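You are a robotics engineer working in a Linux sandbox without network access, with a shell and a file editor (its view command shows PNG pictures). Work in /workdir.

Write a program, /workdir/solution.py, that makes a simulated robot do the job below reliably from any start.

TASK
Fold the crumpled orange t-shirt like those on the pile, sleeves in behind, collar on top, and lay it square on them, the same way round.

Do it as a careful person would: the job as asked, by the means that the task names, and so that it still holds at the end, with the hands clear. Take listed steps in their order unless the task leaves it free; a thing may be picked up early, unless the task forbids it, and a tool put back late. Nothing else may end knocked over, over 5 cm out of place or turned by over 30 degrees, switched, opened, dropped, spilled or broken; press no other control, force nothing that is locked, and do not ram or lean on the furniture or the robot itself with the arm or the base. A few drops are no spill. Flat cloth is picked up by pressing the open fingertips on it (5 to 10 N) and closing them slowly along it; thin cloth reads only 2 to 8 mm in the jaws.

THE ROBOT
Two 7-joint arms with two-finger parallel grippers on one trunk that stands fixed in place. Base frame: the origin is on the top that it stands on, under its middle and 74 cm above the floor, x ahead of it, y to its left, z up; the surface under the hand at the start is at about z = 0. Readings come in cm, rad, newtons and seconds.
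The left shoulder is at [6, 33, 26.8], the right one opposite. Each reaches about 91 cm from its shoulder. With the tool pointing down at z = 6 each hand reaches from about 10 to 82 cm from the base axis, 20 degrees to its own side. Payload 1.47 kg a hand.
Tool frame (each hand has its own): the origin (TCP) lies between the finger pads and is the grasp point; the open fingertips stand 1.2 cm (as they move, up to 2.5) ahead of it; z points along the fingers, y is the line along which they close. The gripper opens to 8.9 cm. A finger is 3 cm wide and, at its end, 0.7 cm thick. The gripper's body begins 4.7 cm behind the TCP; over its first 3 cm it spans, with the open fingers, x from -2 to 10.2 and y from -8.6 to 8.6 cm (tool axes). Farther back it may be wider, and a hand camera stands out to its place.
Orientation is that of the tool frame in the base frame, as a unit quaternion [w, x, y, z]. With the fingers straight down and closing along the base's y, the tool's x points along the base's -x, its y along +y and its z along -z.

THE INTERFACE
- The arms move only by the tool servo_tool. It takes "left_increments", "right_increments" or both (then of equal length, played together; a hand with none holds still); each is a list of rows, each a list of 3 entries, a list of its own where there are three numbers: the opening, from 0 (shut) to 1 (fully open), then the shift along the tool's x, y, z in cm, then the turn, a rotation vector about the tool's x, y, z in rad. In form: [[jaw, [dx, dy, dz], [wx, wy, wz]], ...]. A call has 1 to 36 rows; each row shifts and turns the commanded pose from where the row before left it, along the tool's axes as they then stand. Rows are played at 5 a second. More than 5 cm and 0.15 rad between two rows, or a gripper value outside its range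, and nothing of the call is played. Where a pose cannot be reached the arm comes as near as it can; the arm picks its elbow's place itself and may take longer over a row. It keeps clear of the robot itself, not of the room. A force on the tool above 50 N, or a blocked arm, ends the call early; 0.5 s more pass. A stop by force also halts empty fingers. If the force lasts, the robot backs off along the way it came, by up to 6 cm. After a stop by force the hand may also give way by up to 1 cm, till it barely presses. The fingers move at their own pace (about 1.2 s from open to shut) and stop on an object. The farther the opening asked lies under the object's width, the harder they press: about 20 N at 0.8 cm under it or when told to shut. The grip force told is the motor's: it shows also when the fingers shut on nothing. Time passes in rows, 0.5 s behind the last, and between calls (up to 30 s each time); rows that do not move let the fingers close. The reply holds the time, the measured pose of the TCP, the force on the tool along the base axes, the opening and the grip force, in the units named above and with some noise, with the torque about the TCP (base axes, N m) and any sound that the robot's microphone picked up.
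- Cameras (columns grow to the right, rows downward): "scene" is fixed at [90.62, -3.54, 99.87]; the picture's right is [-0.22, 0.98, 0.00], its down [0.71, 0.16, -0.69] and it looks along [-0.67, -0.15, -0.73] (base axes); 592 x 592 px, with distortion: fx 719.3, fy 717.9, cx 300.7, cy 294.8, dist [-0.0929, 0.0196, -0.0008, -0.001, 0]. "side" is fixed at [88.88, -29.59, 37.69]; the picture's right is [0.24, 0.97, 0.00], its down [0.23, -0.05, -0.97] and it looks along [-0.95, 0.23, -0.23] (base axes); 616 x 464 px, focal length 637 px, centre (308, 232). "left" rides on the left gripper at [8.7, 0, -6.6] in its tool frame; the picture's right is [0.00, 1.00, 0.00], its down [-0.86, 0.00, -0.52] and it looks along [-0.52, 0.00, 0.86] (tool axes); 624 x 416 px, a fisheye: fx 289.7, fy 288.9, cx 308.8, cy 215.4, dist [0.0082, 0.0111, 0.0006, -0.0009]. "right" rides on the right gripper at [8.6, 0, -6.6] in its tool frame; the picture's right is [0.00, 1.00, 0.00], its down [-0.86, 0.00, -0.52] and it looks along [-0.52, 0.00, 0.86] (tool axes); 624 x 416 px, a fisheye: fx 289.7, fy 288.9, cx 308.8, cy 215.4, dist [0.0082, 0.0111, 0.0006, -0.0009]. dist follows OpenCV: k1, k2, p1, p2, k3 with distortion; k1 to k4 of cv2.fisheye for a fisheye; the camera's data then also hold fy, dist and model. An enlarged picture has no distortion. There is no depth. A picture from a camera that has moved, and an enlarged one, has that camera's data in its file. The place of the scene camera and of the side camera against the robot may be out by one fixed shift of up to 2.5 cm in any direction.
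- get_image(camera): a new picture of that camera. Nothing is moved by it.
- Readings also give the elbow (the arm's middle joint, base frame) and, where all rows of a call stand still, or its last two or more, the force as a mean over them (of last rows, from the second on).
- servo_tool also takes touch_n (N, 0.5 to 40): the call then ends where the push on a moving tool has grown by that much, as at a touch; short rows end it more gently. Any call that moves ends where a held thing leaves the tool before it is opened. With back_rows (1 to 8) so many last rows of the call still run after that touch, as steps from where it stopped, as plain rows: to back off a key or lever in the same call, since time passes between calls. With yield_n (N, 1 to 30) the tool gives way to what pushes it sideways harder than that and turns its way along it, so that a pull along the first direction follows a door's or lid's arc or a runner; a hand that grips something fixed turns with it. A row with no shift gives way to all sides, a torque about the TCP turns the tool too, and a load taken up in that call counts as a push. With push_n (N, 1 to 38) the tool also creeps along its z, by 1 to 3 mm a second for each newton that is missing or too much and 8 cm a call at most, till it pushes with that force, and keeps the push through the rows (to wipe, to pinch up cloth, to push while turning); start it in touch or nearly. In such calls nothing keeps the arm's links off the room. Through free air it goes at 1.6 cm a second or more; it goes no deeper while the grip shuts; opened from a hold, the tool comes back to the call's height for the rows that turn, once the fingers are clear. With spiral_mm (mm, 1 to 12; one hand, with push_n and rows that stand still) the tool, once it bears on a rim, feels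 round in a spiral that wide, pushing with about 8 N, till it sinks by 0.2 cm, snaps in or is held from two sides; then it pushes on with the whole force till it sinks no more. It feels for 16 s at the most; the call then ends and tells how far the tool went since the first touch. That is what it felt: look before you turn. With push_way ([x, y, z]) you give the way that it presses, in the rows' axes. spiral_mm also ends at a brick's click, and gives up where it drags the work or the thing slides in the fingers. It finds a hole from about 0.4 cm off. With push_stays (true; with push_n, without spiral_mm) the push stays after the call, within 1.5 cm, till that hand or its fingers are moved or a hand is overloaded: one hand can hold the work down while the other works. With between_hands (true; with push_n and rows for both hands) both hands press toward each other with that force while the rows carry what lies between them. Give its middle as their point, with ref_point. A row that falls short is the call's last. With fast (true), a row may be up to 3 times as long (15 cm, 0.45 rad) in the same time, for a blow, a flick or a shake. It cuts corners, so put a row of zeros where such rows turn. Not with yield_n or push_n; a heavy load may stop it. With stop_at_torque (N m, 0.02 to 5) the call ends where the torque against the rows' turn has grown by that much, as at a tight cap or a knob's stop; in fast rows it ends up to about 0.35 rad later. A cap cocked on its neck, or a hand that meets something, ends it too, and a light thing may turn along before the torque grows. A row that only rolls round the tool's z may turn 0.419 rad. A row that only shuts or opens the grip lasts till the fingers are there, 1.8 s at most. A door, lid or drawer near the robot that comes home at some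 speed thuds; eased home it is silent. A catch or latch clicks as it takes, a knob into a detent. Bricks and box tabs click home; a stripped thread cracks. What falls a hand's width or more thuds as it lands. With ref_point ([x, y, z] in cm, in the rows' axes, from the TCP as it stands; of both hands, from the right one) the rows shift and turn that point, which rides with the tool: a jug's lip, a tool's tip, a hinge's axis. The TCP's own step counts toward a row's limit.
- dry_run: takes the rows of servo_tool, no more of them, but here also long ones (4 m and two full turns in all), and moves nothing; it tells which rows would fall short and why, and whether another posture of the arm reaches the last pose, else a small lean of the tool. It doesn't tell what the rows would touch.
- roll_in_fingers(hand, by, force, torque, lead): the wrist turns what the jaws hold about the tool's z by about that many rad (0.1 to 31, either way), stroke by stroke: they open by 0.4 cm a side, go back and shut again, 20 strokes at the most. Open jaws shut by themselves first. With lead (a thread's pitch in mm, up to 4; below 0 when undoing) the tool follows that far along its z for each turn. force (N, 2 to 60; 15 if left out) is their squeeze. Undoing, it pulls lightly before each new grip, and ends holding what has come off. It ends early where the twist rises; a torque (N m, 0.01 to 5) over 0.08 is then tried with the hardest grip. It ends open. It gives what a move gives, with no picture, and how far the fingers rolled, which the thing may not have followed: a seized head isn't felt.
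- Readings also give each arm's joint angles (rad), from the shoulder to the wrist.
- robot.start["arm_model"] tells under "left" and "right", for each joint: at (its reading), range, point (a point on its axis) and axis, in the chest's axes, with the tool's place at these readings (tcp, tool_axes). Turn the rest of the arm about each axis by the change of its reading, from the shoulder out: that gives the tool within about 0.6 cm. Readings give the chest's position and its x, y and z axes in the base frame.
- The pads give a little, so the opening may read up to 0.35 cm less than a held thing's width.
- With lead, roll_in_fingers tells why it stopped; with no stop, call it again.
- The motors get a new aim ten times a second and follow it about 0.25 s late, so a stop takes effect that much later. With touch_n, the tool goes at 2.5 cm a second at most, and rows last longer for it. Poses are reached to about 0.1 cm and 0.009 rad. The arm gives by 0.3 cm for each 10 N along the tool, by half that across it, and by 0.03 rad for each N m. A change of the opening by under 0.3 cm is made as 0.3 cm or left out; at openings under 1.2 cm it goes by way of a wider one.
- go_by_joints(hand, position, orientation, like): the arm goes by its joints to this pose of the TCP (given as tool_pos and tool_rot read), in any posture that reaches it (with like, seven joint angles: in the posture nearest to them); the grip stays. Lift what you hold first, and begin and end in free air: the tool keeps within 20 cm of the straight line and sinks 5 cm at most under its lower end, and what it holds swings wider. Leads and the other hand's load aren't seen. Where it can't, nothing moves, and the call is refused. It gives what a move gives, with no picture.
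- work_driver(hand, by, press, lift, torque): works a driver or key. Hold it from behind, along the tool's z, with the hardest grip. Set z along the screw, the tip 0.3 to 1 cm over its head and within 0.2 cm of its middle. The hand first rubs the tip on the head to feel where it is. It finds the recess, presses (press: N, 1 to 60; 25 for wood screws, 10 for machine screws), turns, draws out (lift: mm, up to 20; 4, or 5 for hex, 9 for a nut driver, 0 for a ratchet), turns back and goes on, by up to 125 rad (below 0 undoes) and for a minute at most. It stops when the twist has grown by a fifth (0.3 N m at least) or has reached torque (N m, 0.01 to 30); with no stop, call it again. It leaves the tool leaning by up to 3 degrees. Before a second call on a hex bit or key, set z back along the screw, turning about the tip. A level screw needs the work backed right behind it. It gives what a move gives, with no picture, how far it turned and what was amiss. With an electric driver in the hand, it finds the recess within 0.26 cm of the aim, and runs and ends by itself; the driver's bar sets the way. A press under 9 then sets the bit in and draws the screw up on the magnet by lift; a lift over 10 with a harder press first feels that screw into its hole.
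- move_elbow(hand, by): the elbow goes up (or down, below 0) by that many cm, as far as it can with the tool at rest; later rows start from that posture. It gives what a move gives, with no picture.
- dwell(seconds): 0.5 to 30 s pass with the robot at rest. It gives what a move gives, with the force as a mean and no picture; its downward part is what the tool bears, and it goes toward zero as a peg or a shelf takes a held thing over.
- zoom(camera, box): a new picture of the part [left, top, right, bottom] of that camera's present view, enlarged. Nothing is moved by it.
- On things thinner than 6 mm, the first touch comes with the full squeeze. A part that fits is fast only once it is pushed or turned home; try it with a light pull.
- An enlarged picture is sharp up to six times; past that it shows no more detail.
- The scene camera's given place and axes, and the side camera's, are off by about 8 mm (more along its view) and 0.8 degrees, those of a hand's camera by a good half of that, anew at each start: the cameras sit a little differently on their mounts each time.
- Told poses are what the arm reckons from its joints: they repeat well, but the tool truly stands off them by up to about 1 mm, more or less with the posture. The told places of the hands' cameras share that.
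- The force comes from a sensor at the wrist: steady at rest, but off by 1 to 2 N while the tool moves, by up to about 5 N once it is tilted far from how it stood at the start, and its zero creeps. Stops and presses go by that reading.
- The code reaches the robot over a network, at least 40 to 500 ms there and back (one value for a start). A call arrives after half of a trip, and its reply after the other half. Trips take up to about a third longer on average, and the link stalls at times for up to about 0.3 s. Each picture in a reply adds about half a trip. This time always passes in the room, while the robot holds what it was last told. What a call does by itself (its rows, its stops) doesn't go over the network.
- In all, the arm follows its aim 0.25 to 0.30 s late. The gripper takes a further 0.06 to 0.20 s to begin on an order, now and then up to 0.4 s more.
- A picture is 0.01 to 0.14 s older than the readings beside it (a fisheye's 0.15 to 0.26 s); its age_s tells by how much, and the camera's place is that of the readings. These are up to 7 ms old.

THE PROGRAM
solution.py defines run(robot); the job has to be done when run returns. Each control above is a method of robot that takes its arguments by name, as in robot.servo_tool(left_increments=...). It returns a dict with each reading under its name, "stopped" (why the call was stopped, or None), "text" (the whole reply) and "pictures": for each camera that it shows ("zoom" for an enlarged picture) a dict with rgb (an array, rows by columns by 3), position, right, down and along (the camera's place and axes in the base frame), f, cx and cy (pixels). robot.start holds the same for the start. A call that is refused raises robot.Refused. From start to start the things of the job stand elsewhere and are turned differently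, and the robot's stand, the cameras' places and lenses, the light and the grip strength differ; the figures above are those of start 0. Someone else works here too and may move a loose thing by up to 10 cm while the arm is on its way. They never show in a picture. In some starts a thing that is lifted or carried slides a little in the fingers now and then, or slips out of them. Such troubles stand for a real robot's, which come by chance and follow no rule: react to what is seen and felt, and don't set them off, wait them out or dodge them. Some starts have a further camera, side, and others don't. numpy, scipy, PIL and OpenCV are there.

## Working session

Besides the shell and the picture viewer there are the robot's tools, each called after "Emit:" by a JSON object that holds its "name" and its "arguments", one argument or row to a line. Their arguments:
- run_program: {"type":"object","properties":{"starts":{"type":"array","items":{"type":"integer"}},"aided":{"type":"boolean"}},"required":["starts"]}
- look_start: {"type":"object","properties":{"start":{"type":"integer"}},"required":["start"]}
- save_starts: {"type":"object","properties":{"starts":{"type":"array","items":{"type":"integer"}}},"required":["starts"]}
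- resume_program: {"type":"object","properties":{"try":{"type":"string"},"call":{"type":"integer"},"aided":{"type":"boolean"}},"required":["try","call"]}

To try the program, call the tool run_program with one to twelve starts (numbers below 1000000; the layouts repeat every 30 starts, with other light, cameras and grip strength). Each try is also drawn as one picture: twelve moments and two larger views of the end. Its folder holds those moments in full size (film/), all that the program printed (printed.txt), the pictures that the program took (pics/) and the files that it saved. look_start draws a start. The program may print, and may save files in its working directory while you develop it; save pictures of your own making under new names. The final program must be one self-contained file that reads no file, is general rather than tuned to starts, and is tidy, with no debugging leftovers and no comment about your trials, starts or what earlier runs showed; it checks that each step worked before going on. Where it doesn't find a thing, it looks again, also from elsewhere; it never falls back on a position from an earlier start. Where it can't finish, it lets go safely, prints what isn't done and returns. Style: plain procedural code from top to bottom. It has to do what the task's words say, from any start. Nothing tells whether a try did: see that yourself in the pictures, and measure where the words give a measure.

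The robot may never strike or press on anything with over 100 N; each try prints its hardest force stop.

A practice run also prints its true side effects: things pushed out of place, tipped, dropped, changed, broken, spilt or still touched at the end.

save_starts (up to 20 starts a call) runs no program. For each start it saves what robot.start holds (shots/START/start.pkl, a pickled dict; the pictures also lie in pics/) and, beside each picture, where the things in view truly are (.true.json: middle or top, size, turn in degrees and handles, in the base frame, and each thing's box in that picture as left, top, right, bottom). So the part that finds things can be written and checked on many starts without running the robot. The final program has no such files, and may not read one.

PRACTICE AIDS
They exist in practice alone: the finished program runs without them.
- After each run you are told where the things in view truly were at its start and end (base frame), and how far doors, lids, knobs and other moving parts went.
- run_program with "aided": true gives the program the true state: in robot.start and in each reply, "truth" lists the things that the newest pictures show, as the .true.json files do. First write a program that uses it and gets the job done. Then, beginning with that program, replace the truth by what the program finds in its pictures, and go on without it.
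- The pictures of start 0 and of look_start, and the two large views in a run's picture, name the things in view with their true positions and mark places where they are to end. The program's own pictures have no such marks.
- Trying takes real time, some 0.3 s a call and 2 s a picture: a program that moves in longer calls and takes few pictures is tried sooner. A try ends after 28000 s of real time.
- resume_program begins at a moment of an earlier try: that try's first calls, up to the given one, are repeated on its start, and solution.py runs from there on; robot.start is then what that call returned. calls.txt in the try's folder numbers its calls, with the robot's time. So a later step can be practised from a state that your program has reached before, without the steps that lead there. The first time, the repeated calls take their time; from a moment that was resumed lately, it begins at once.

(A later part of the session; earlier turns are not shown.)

View /workdir/dev/a.png

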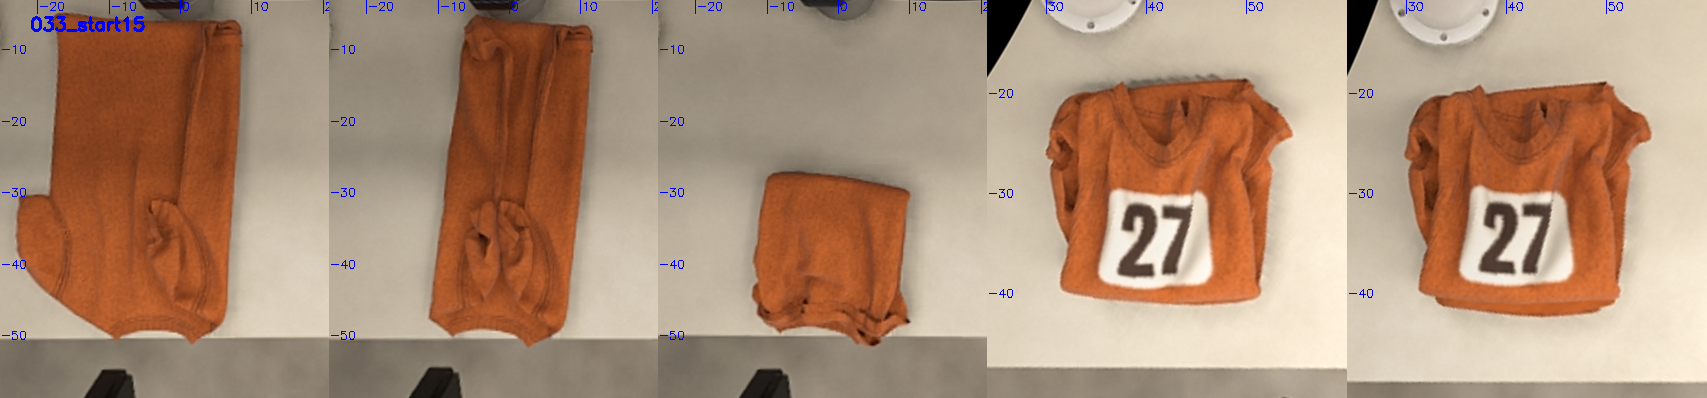

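```bash
cd /workdir; sed -n 303,312p dev/p4_steps.py; ls runs/033_start15 runs/033_start15/film; ls runs/033_start15/*.png | head -20
```

```text
def fold_side(cloth, shirt, sign, at_hem, at_collar):
    """Folds one side in with its sleeve, over a line that lies so far from the middle at the hem and at the collar."""
    P.update(P.get("by side", {}).get(sign, {}))  #DEV
    along, across = shirt["along"], sign * normal(shirt["along"])
    points = PLACES[cloth["mask"]]
    tip = points[np.argmax(points @ (across + 0.1 * along))]
    sleeve = tip - 4 * across - 0.8 * along
    sleeve = sleeve + edge_along(cloth["depth"], sleeve, across) * across
    hem = shirt["hem"] + (shirt["half"] - 4) * across + 4 * along
    hem = hem - (edge_along(cloth["depth"], hem, -along) - 2.0) * along
runs/033_start15:
calls.txt
film
film.png
log.txt
pics
printed.txt
solution.py
state01.pkl
state02.pkl
state03.pkl
state04.pkl
v01_open.png
v02_one_side.png
v03_both_sides.png
v04_halved.png
v05_pile.png
v06_pile.png

runs/033_start15/film:
00_151s.png
01_160s.png
02_176s.png
03_183s.png
04_204s.png
05_216s.png
06_228s.png
07_242s.png
08_249s.png
09_254s.png
10_272s.png
11_274s.png
runs/033_start15/film.png
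runs/033_start15/v01_open.png
runs/033_start15/v02_one_side.png
runs/033_start15/v03_both_sides.png
runs/033_start15/v04_halved.png
runs/033_start15/v05_pile.png
runs/033_start15/v06_pile.png
```

View /workdir/runs/033_start15/film.png

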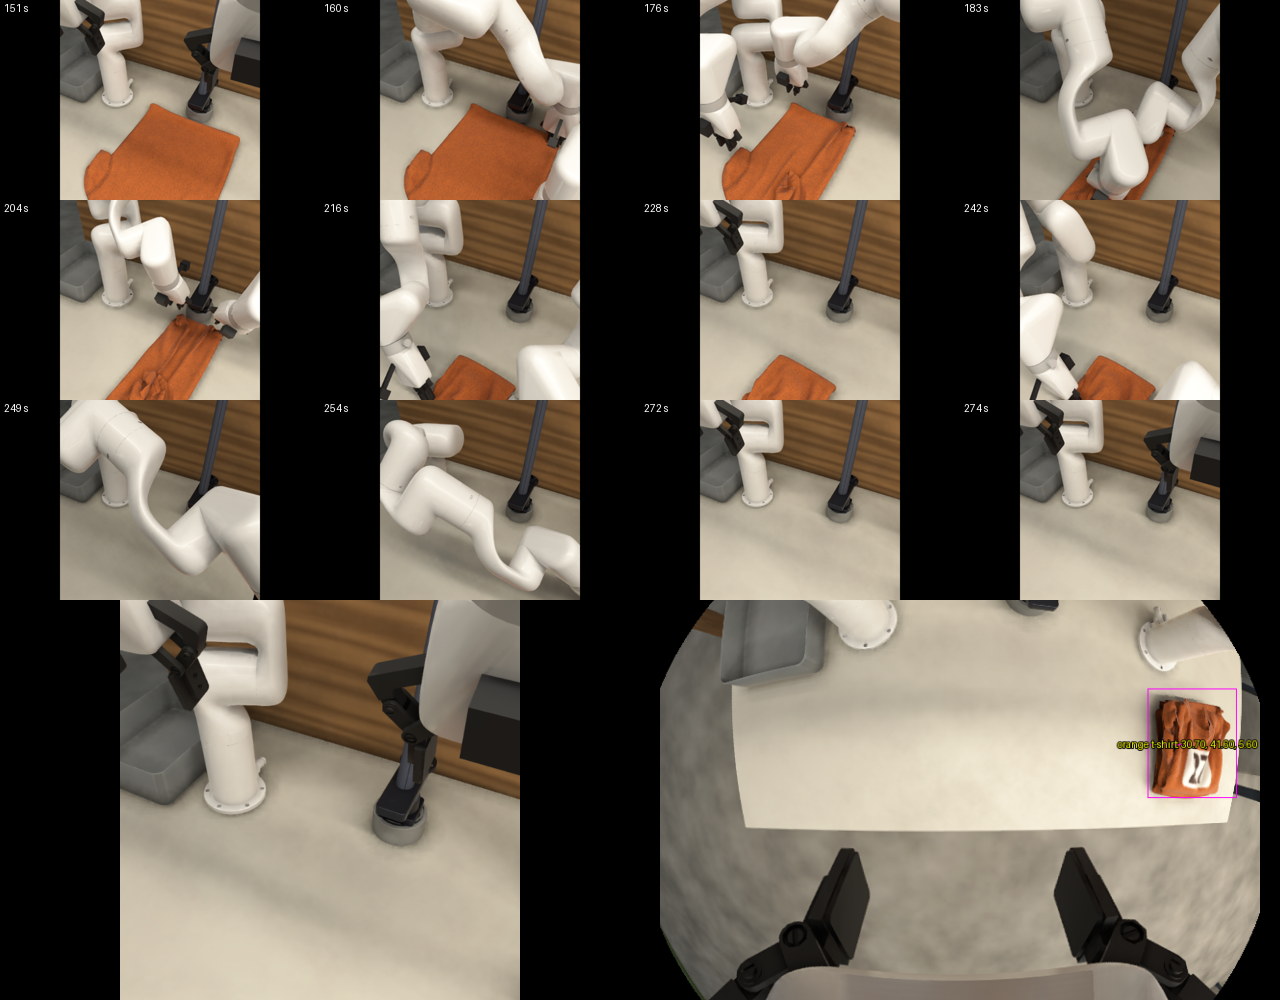

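```bash
cd /workdir; for r in 026_start27 027_start27 028_start27 031_start15 032_start15 033_start15; do echo $r $(stat -c '%y' runs/$r/solution.py | cut -c12-19) $(stat -c '%y' runs/$r/log.txt | cut -c12-19) $(tail -1 runs/$r/log.txt | cut -c1-14); done; ls runs/033_start15/pics | head -80; cat runs/033_start15/log.txt | cut -c1-220 | sed -n 30,90p
```

```text
026_start27 01:27:21 01:38:28 [272.2 666] p
027_start27 01:41:01 01:46:52 [275.6 349] L
028_start27 01:48:39 01:53:47 [282.7 308] L
031_start15 05:31:40 05:52:30 [179.3 1248]
032_start15 05:55:09 06:01:26 [191.9 376] L
033_start15 06:03:00 06:16:21 [274.0 801]
106_left.json
106_left.png
107_right.json
107_right.png
114_scene.json
114_scene.png
117_left.json
117_left.png
118_right.json
118_right.png
125_scene.json
125_scene.png
129_left.json
129_left.png
130_right.json
130_right.png
138_scene.json
138_scene.png
141_left.json
141_left.png
142_right.json
142_right.png
145_left.json
145_left.png
149_left.json
149_left.png
151_left.json
151_left.png
152_right.json
152_right.png
159_scene.json
159_scene.png
162_scene.json
162_scene.png
170_left.json
170_left.png
173_left.json
173_left.png
174_scene.json
174_scene.png
[185.4  223]     r [37.2, -1.3, 9.6, 357.4, 12.3, 21.0] g4.04 F[0.2, -0.3, -0.2] q[0.73, 0.41, 0.13, 1.8, -0.13, 1.35, -2.18] l [8.8, 1.9, 9.7, -2.3, 36.5, 5.8] g3.96 F[-0.8, 0.7, 1.0] q[0.38, -0.21, 0.67, 2.62, 0.8, 1.1
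[185.4  223]   back 3.7 it0 bend 0.0 
[187.8  237]     l [36.0, 14.9, 43.6, -0.1, 15.7, 0.2] g8.88 F[-0.2, 0.0, 0.8] q[0.15, -0.1, 0.26, 1.45, 0.16, 2.04, -2.68] r [36.1, -15.0, 43.5, 360.2, 15.9, 0.0] g8.88 F[0.7, 0.2, -0.3] q[0.55, -0.1, -0.11, 1.45, 0.12,
[188.9  242] LOOK 3 both_sides area 821 print 0 call 105 {'middle': [27.96, 0.25], 'along': [-0.99, 0.11], 'width': 19.33, 'length': 45.65, 'fill': 0.93} {'own_corners': [[10.7, -4.5, 2.0], [7.8, 8.0, 2.9], [36.0, 2.0, 2
[188.9  243]   plan ['left', 'right'] room 1.8 cost 7.7 it5 bend 9.7 Ljoints 1.9@3 Rwalls 1.8@5 tilts [14, 26]
[188.9  244]   plan ['left', 'right'] room 1.9 cost 8.6 it8 bend 5.8 Ljoints 1.9@3 tilts [10, 24]
[188.9  248]   plan ['left', 'right'] room 1.8 cost 9.7 it7 bend 10.8 Ljoints 1.8@3 tilts [13, 27]
[188.9  251]   plan ['left', 'right'] room 0.5 cost 12.8 it3 bend 16.2 Ljoints 0.7@3 Lself 1.4@3 Lmast 0.5@2 Lwalls 1.8@3 Rmast 1.6@2 Rwalls 2.0@1 = 2.1@5 tilts [24, 22]
[188.9  255]   plan ['left', 'right'] room 0.9 cost 11.4 it3 bend 10.4 Ljoints 1.8@3 Rjoints 1.9@1 Rself 1.3@3 Rmast 1.2@2 Rwalls 0.9@5 = 1.2@0 tilts [12, 23]
[203.8  270]     l [10.3, 10.4, 10.0, -6.0, 30.2, 18.0] g2.80 F[-0.4, 0.5, 0.1] q[0.78, -0.66, 0.01, 3.0, 0.69, 1.09, -2.88] r [8.8, -5.9, 10.0, 353.8, 25.7, -2.2] g2.80 F[0.5, 0.1, -0.5] q[0.84, -0.41, 0.29, 2.76, 0.62,
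[205.4  277]     l [10.4, 10.3, 1.5, -6.0, 14.3, -1.6] g2.80 F[-0.3, -0.1, 0.4] q[0.85, -0.31, 0.42, 2.96, 0.59, 0.67, -2.51] r [8.6, -5.8, 1.8, 353.8, 26.7, -3.2] g2.80 F[0.5, 0.5, 0.0] q[0.87, -0.12, 0.31, 2.81, 0.77, 
[207.4  293]     l [10.2, 10.2, 0.7, -6.0, 14.1, -1.0] g2.84 F[-0.1, -0.6, 7.3] q[0.87, -0.28, 0.42, 2.97, 0.62, 0.61, -2.52] r [8.3, -5.7, 1.2, 353.8, 26.4, -3.8] g2.80 F[2.1, 0.5, 6.9] q[0.88, -0.1, 0.32, 2.82, 0.8, 0.
[209.6  316]     l [10.2, 9.4, 0.7, -6.0, 14.8, 7.2] g0.60 F[0.2, -0.3, 8.2] q[0.96, -0.31, 0.35, 3.03, 0.87, 0.52, -2.74] r [8.4, -4.9, 1.1, 354.2, 25.0, -17.6] g0.36 F[0.8, -0.2, 6.2] q[0.94, -0.16, 0.3, 2.93, 1.26, 0.
[209.6  317]   plan carry 2.8 it1 bend 0.1 
[216.0  380]     l [46.2, 6.1, 2.7, 173.2, -8.9, 32.0] g0.48 F[0.5, 0.3, -1.0] q[0.25, 0.25, 0.28, 2.4, 1.37, 0.34, -0.9] r [44.6, -9.3, 2.8, 174.1, -12.2, -31.7] g0.32 F[0.3, -0.7, 0.2] q[0.2, 0.18, 0.29, 2.5, 1.55, 0.3
[216.0  384] laid {'own_corners': [[42.4, -8.9, 1.6], [48.4, 9.2, 1.4], [37.0, 1.8, 2.3], [36.5, -6.2, 0.9]], 'neck': [49.6, -3.0, 0.2], 'top_z': 4.6, 'lies_open': 0.25, 'centre': [38.6, -0.9, 1.5]}
[216.0  384]   plan release 3.0 it0 bend 0.0 
[218.1  401]     l [46.3, 7.3, 11.8, 173.2, -8.9, 31.8] g4.00 F[0.7, 0.4, -1.5] q[0.23, -0.03, 0.22, 2.47, 1.0, 0.51, -0.52] r [44.5, -10.5, 11.9, 174.1, -12.1, -31.6] g4.00 F[0.6, 0.0, 0.1] q[0.17, -0.14, 0.25, 2.59, 1.
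[218.1  401]   back 5.0 it0 bend 0.0 
[221.4  405]     l [36.1, 15.1, 43.6, -0.2, 15.8, 0.2] g8.88 F[-0.6, 0.0, 0.4] q[0.4, -0.1, 0.03, 1.45, 0.13, 2.04, -2.67] r [36.0, -15.2, 43.5, 360.0, 15.9, -0.1] g8.88 F[0.0, 0.3, 0.0] q[0.37, -0.1, 0.05, 1.46, 0.13, 2
[221.4  410] LOOK 4 halved area 436 print 0 call 115 {'middle': [39.12, -0.4], 'along': [-0.99, 0.11], 'width': 21.84, 'length': 23.22, 'fill': 0.86} {'own_corners': [[41.9, -9.6, 2.2], [48.6, 9.7, 0.8], [36.8, 1.8, 2.4]
[221.4  410]   pile look 5.0 it0 bend 0.0  [28. 50. 37. 60.  8. 14.  1.]
[224.4  413]     l [28.2, 49.6, 37.0, 60.1, 8.3, 13.9] g8.88 F[0.2, 0.0, -0.4] q[-0.07, -0.46, -0.47, 1.92, -0.06, 1.88, -2.58] r [36.0, -15.2, 43.4, 360.0, 16.0, -0.1] g8.88 F[0.3, 0.1, -0.2] q[0.37, -0.1, 0.05, 1.45, 0
[227.3  419]     l [38.6, 43.9, 37.0, 60.1, 7.8, 13.8] g8.88 F[0.0, 0.0, -0.4] q[0.02, -0.25, -0.39, 1.78, 0.09, 1.8, -2.44] r [36.0, -15.2, 43.5, 360.0, 16.0, -0.1] g8.88 F[0.4, 0.1, -0.3] q[0.37, -0.1, 0.05, 1.45, 0.14
[228.4  422] pile {'middle': [30.62, 42.25], 'along': [-1.0, 0.0], 'width': 20.25, 'length': 22.5, 'fill': 0.92, 'top': 3.37, 'mark': [34.63, 41.72]}
[228.4  423]   back 5.0 it0 bend 0.0 
[230.9  426]     l [36.2, 14.9, 43.5, 0.2, 15.9, 0.1] g8.88 F[-0.4, 0.1, 0.2] q[0.42, -0.09, 0.01, 1.44, 0.13, 2.04, -2.66] r [36.0, -15.0, 43.5, 360.0, 16.0, -0.1] g8.88 F[0.5, 0.1, -0.3] q[0.38, -0.1, 0.05, 1.45, 0.14,
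[230.9  429]   free 16.8 of 22.8 turn 7.907165527343722
[230.9  430]   plan ['left', 'right'] room 2.8 cost 0.7 it1 bend 1.4  tilts [0, 4]
[230.9  430]   rolls [np.float64(-171.0), np.float64(188.0)] [array([25., 32.]), array([ 17., -37.])]
[235.8  436]     l [45.6, 8.1, 11.0, 172.3, -0.4, -0.3] g4.00 F[-0.1, -0.2, 0.1] q[-0.04, 0.14, 0.62, 2.19, -0.12, 0.84, 0.52] r [43.3, -9.8, 11.0, 172.1, 4.3, -0.6] g4.00 F[0.3, 0.1, 0.1] q[-0.13, 0.09, 0.67, 2.23, -0.0
[237.7  448]     l [45.8, 7.9, 2.2, 171.9, -0.5, -0.1] g4.00 F[0.0, -0.1, 0.0] q[0.03, 0.35, 0.53, 2.24, -0.31, 0.61, 0.65] r [43.3, -9.9, 2.2, 172.2, 4.2, -0.6] g4.00 F[0.0, 0.0, 0.0] q[-0.07, 0.3, 0.6, 2.3, -0.2, 0.66,
[239.7  471]     l [45.8, 7.8, 0.9, 171.9, -0.6, 0.2] g4.04 F[0.1, -0.2, 5.0] q[0.04, 0.38, 0.51, 2.24, -0.34, 0.58, 0.66] r [43.3, -9.9, 0.9, 172.2, 4.1, -0.7] g4.04 F[0.7, 0.0, 2.8] q[-0.05, 0.34, 0.57, 2.3, -0.23, 0.6
[242.1  508]     l [45.7, 6.5, 0.8, 171.8, 2.8, 23.9] g0.84 F[0.8, 1.2, 6.5] q[-0.45, 0.51, 0.88, 2.36, 0.06, 0.34, 0.14] r [43.5, -8.5, 0.8, 172.3, 0.9, -21.7] g1.00 F[0.1, -0.8, 6.3] q[-0.48, 0.4, 0.91, 2.48, 0.16, 0.2
[242.1  508]   plan carry 2.6 it0 bend 0.0 
[248.5  620]     l [43.1, 50.0, 23.8, 90.7, 0.2, 39.8] g0.76 F[0.4, 0.0, -1.4] q[-1.91, 1.2, 1.77, 1.84, -0.46, 1.65, -1.52] r [43.1, 34.5, 23.8, 269.7, -0.0, -39.6] g0.88 F[0.8, 1.2, -0.4] q[0.42, 0.79, 0.84, 1.35, -0.2
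[248.5  622] over pile {'own_corners': [[43.0, 31.7, 24.2], [44.8, 48.0, 24.8], [41.9, 45.6, 13.7], [43.3, 35.2, 16.2]], 'neck': [48.6, 42.2, 23.8], 'top_z': 28.1, 'lies_open': 0.09, 'centre': [43.5, 41.5, 17.9]}
[248.5  622]   plan carry 3.4 it0 bend 0.0 
[252.4  693]     l [25.3, 50.0, 7.4, 1.3, 25.0, 32.1] g0.68 F[0.0, 0.8, -0.8] q[-2.13, 1.66, 1.69, 2.18, -0.92, 2.07, -2.85] r [25.3, 34.4, 7.4, 360.2, 16.7, -36.9] g0.84 F[1.0, 0.8, -0.7] q[0.32, 1.1, 1.05, 1.7, -0.7, 0
[254.0  725]     l [25.2, 50.0, 5.9, 1.2, 25.0, 32.0] g0.68 F[-0.4, 0.9, 0.4] q[-2.13, 1.68, 1.66, 2.19, -0.96, 2.07, -2.86] r [25.2, 34.4, 5.9, 360.2, 16.7, -36.9] g0.84 F[1.1, 0.9, 0.0] q[0.34, 1.12, 1.03, 1.7, -0.71, 
[254.0  725]     !! stopped in row 5 (left hand): the force on the tool changed by as much as was asked; the commanded pose now lies on the row's line, as far along as th
[254.0  728] on pile {'own_corners': [[27.6, 33.3, 7.0], [23.2, 48.6, 7.4], [33.4, 44.9, 4.6], [32.6, 36.6, 4.9]], 'neck': [20.7, 41.8, 5.2], 'top_z': 9.2, 'lies_open': 0.24, 'centre': [30.7, 41.6, 5.8]}
[254.0  728]   plan release 3.2 it0 bend 0.0 
[256.1  756]     l [25.3, 52.1, 15.1, 1.2, 24.9, 31.9] g4.00 F[-0.1, 1.0, -0.5] q[-2.08, 1.55, 1.84, 2.06, -0.76, 2.16, -2.84] r [25.3, 32.4, 15.1, 360.2, 16.7, -36.9] g3.96 F[1.0, 0.7, -0.1] q[0.19, 0.97, 1.2, 1.78, -0.
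[256.1  757]   back 5.0 it0 bend 0.0 
[258.6  770]     l [35.9, 14.9, 43.6, -0.2, 16.3, 0.1] g8.88 F[-0.6, 0.4, 0.5] q[-1.1, 0.46, 2.0, 1.44, -0.21, 2.06, -2.25] r [36.2, -14.9, 43.4, 360.3, 16.4, 0.0] g8.88 F[-0.2, 0.5, -0.4] q[-0.87, 0.69, 2.04, 1.41, -0.3
[264.7  780]   pile look 5.0 it0 bend 0.0  [28. 50. 37. 60.  8. 14.  1.]
[267.4  784]     l [28.5, 50.4, 37.1, 60.0, 8.1, 13.7] g8.88 F[0.1, 0.0, -0.3] q[-0.04, -0.45, -0.51, 1.9, -0.07, 1.88, -2.59] r [36.0, -15.0, 43.5, 359.9, 16.1, 0.2] g8.88 F[0.5, 0.1, -0.4] q[0.4, -0.09, 0.04, 1.44, 0.1
[270.4  792]     l [38.7, 44.7, 37.0, 60.2, 7.8, 14.0] g8.88 F[0.1, -0.2, -0.5] q[0.05, -0.23, -0.44, 1.77, 0.08, 1.8, -2.45] r [36.0, -15.0, 43.5, 359.9, 16.1, 0.2] g8.88 F[0.5, 0.1, -0.4] q[0.4, -0.09, 0.04, 1.44, 0.13
[271.4  795] pile {'middle': [30.0, 42.38], 'along': [-1.0, 0.0], 'width': 23.5, 'length': 21.25, 'fill': 0.82, 'top': 6.85, 'mark': [34.42, 41.26]}
[271.4  797] placed {'own_corners': [[26.7, 30.5, 6.0], [23.1, 54.1, 6.8], [33.4, 44.9, 4.6], [32.6, 36.5, 4.9]], 'neck': [20.6, 42.0, 4.9], 'top_z': 8.6, 'lies_open': 0.27, 'centre': [30.7, 41.6, 5.6]}
[271.4  797]   neat? growth [-1.2  3.2] edges [0.  1.8] mark [0.2 0.5] fill 0.82 rise 3.5 turn 0
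[271.4  797]   back 5.0 it0 bend 0.0 
[274.0  801]     l [36.0, 15.0, 43.5, 0.1, 16.0, -0.2] g8.88 F[-0.4, 0.2, 0.5] q[0.46, -0.09, -0.02, 1.44, 0.13, 2.04, -2.66] r [36.0, -15.0, 43.6, 360.0, 15.9, -0.3] g8.88 F[0.2, 0.0, -0.4] q[0.39, -0.1, 0.04, 1.45, 0.1
```

```bash
cd /workdir; ls runs | tr '\n' ' '; grep -n "def fold_in_half" -A 22 dev/p4_029.py; python3 dev/bk.py 029; python3 -c "
import cv2; print(cv2.imread('/workdir/dev/a.png').shape)"
```

```text
003_start0 004_start0 004_start27 004_start28 004_start3 005_start12 006_start0 006_start10 006_start19 006_start2 006_start20 006_start21 006_start23 006_start27 006_start3 006_start6 006_start7 006_start8 007_start0 007_start12 007_start13 007_start14 007_start20 007_start23 007_start27 007_start3 007_start4 007_start5 007_start6 007_start7 008_start27 009_start27 010_start27 011_start27 012_start27 013_start27 014_start27 015_start19 015_start4 015_start5 015_start6 016_start19 016_start4 016_start5 016_start6 017_start27 018_start27 019_start27 020_start27 021_start27 022_start27 023_start27 024_start27 025_start27 026_start27 027_start27 028_start27 029_start0 029_start11 029_start13 029_start15 029_start19 029_start2 029_start31 029_start33 029_start34 029_start36 029_start44 029_start5 030_start0 030_start12 030_start13 030_start15 030_start17 030_start2 030_start3 030_start4 030_start6 030_start7 030_start8 030_start9 031_start15 032_start15 033_start15 301:def fold_in_half(cloth, strip):
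302-    """Folds the strip's collar half onto its hem half. The hands roll by half a turn, so that the collar lands flat."""
303-    along, tries = strip["along"], []
304-    across = normal(along) * np.sign(along[0])
305-    for back in P["half back"]:
306-        middle = strip["middle"] + (strip["length"] / 2 - back) * along
307-        grips = side_grips(cloth, middle, across, P["half"], 0.3)
308-        lift = P["collar half"] + 0.3 * (strip["length"] - 43.7) - back
309-        path = [(0, 0.45 * lift), (0, lift), (-0.4 * lift, lift), (-0.95 * lift, 0.5 * lift + 1.5), (-1.3 * lift, 6),
310-                (-1.3 * lift - P["pull"], P["half drop"])]
311-        stations = {}
312-        for hand, grip in grips.items():
313-            out, roll = -grip["way"], 180 * np.sign(normal(along) @ grip["way"])
314-            stations[hand] = [[*(grip["end"] + ahead * along + P["half taut"] * out), z, share * roll,
315-                               *(P["half lean"] * out + P["half hang"] * (ahead < -0.5 * lift) * along)]
316-                              for (ahead, z), share in zip(path, P["shares"])]
317-        tries.append((0.7 * back + 5 * max(out_of_bounds(grip["start"]) for grip in grips.values()), grips, stations))
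318-    chosen = best_plan(tries)
319-    if chosen:
320-        if pinch(chosen):
321-            carry(chosen, 0, 2, step=3, turn=8)
322-            log("lifted", truth_now())  #DEV
323-            carry(chosen, 2, step=3, turn=8)
(1745, 1607, 3)
```

View /workdir/dev/a.png

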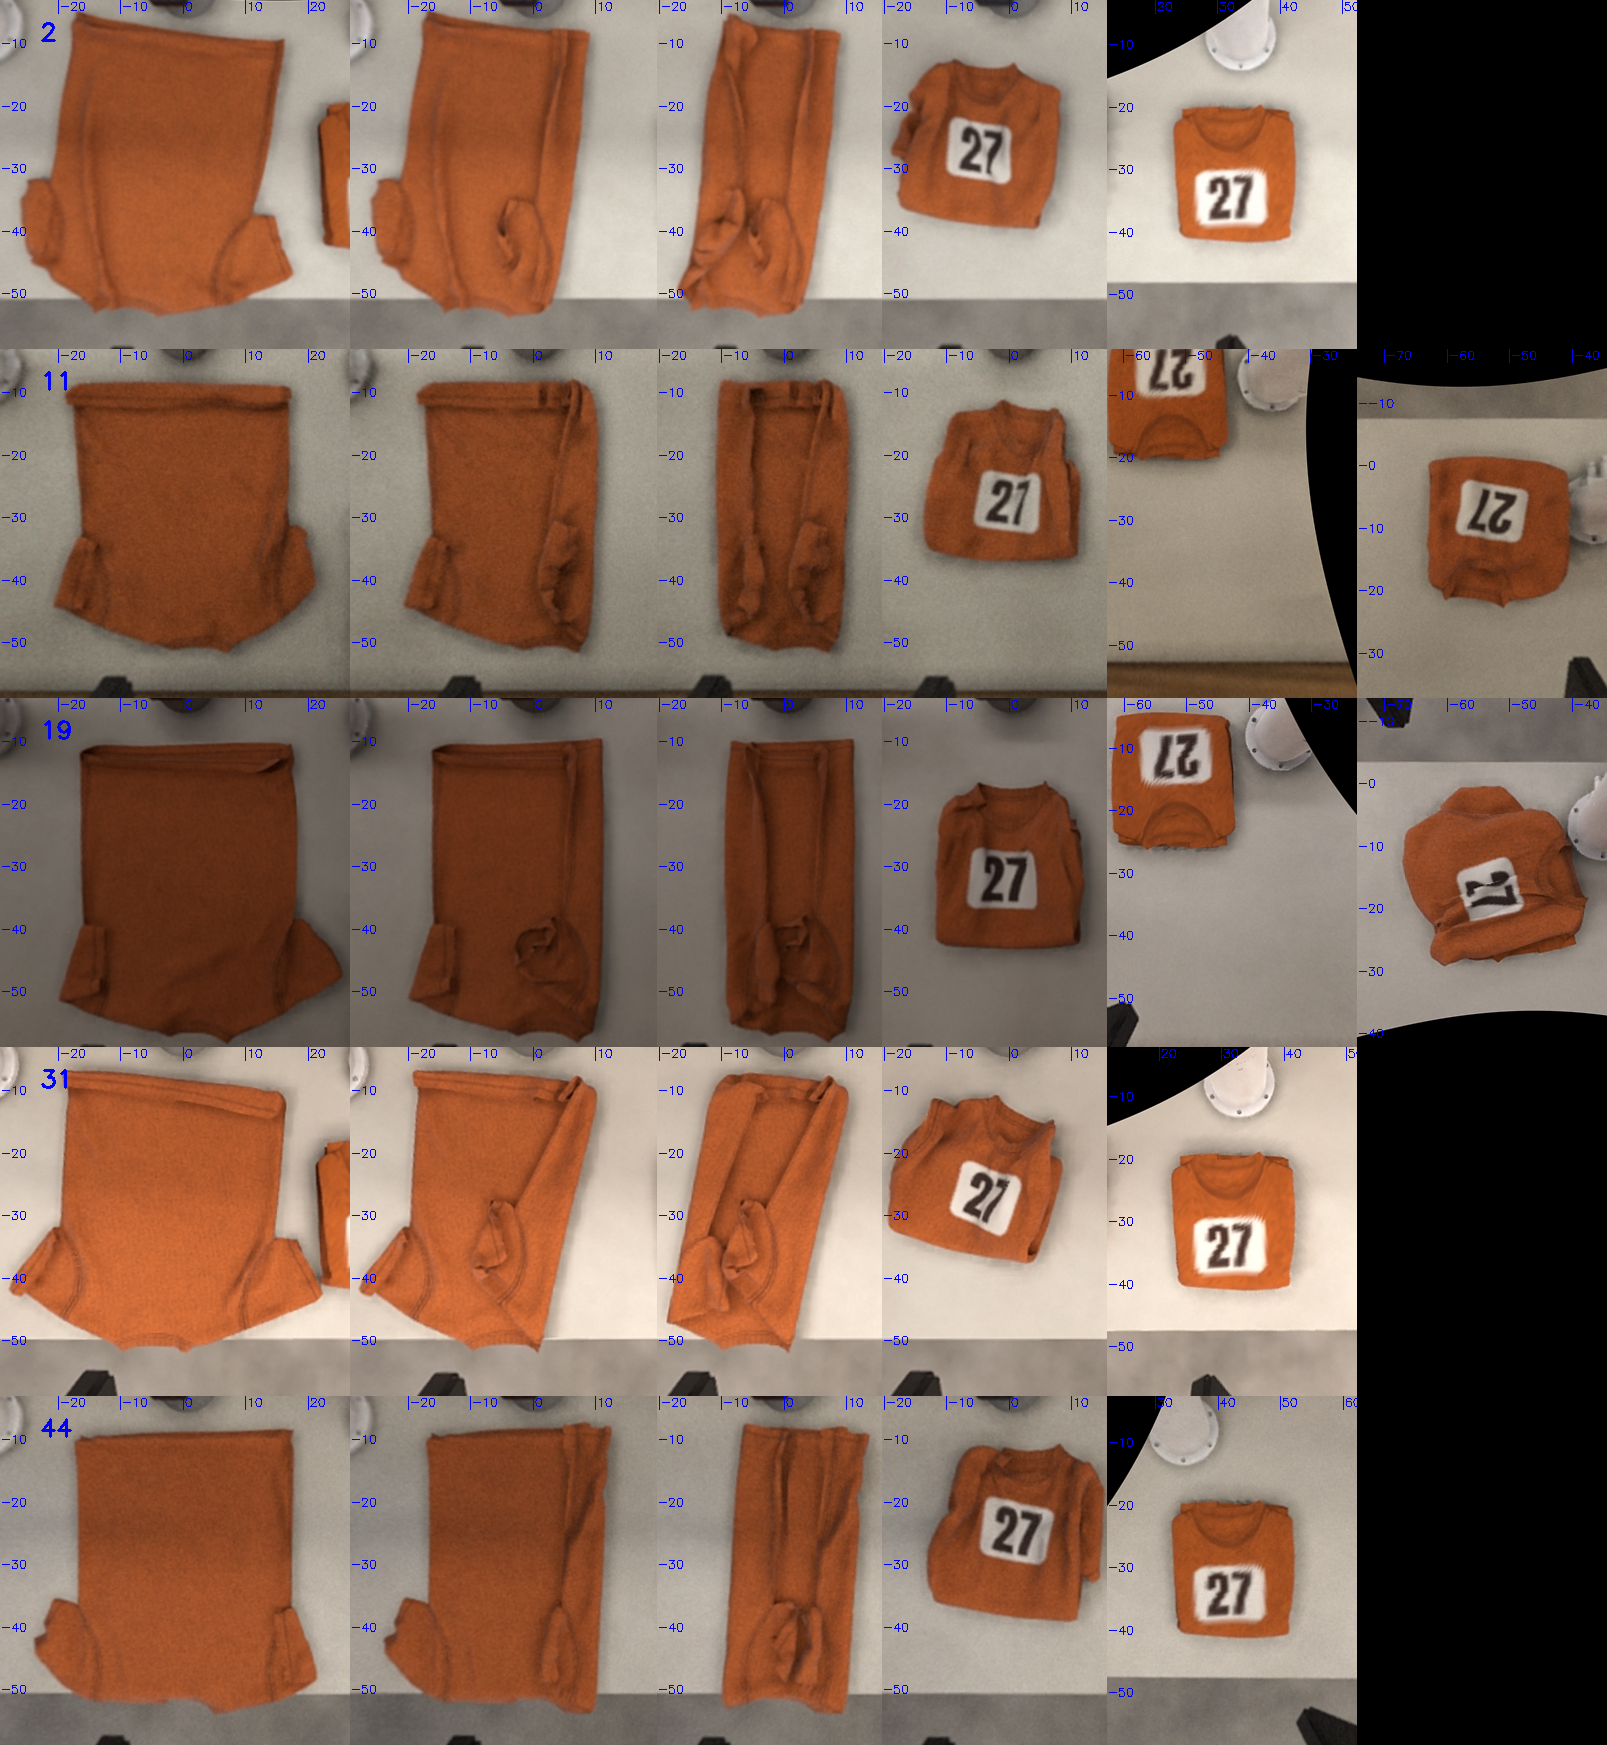

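```bash
cd /workdir; head -3 runs/033_start15/log.txt | cut -c1-420; python3 - <<'E'
import cv2,numpy as np,glob
d='/workdir/runs/033_start15/'
a=cv2.imread(d+'film/04_204s.png'); print(a.shape)
ims=[cv2.resize(a[300:560,150:450],None,fx=2.6,fy=2.6,interpolation=cv2.INTER_CUBIC)]
b=cv2.imread(d+'pics/170_left.png'); print(b.shape)
c=cv2.imread(d+'pics/173_left.png')
ims.append(cv2.resize(np.hstack([b[60:320,170:450],c[60:320,170:450]]),None,fx=2.6,fy=2.6,interpolation=cv2.INTER_CUBIC))
cv2.imwrite('dev/a.png',np.hstack(ims))
E
```

```text
[152.5    1]   back 5.0 it0 bend 0.0 
[153.8    3]     l [36.0, 15.0, 43.5, -0.3, 16.3, -0.2] g8.88 F[-0.4, 0.1, 0.4] q[0.48, -0.09, -0.04, 1.44, 0.13, 2.05, -2.66] r [36.0, -15.0, 43.5, 359.7, 16.3, 0.1] g8.88 F[0.3, 0.1, 0.1] q[0.44, -0.09, 0.0, 1.44, 0.13, 2.05, -2.65]
[153.8    7] LOOK 1 open area 1560 print 0 call 84 {'middle': [28.18, 0.41], 'along': [-1.0, 0.05], 'width': 44.71, 'length': 45.61, 'fill': 0.77} {'own_corners': [[5.3, -17.2, 0.2], [7.1, 16.6, 0.2], [37.1, 18.3, 0.1], [34.4, -21.4, 0.1]], 'neck': [49.7, -2.0, 0.2], 'top_z': 3.1, 'lies_open': 0.89, 'centre': [28.2, -0.8, 0.5]}
(400, 640, 3)
(416, 624, 3)Traceback (most recent call last):
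  File "<stdin>", line 8, in <module>
    return _nx.concatenate(arrs, 1, dtype=dtype, casting=casting)
           ~~~~~~~~~~~~~~~^^^^^^^^^^^^^^^^^^^^^^^^^^^^^^^^^^^^^^^
ValueError: all the input array dimensions except for the concatenation axis must match exactly, but along dimension 0, the array at index 0 has size 260 and the array at index 1 has size 676
```

```bash
cd /workdir; python3 - <<'E'
import cv2,numpy as np,glob
d='/workdir/runs/033_start15/'
a=cv2.imread(d+'pics/125_scene.png'); print(a.shape)
b=cv2.imread(d+'pics/170_left.png'); c=cv2.imread(d+'pics/173_left.png')
R=lambda x:cv2.resize(x,(660,660),interpolation=cv2.INTER_CUBIC)
cv2.imwrite('dev/a.png',np.hstack([R(a[300:580,180:460]),R(b[70:310,190:430]),R(c[70:310,190:430])]))
E
```

```text
(592, 592, 3)
```

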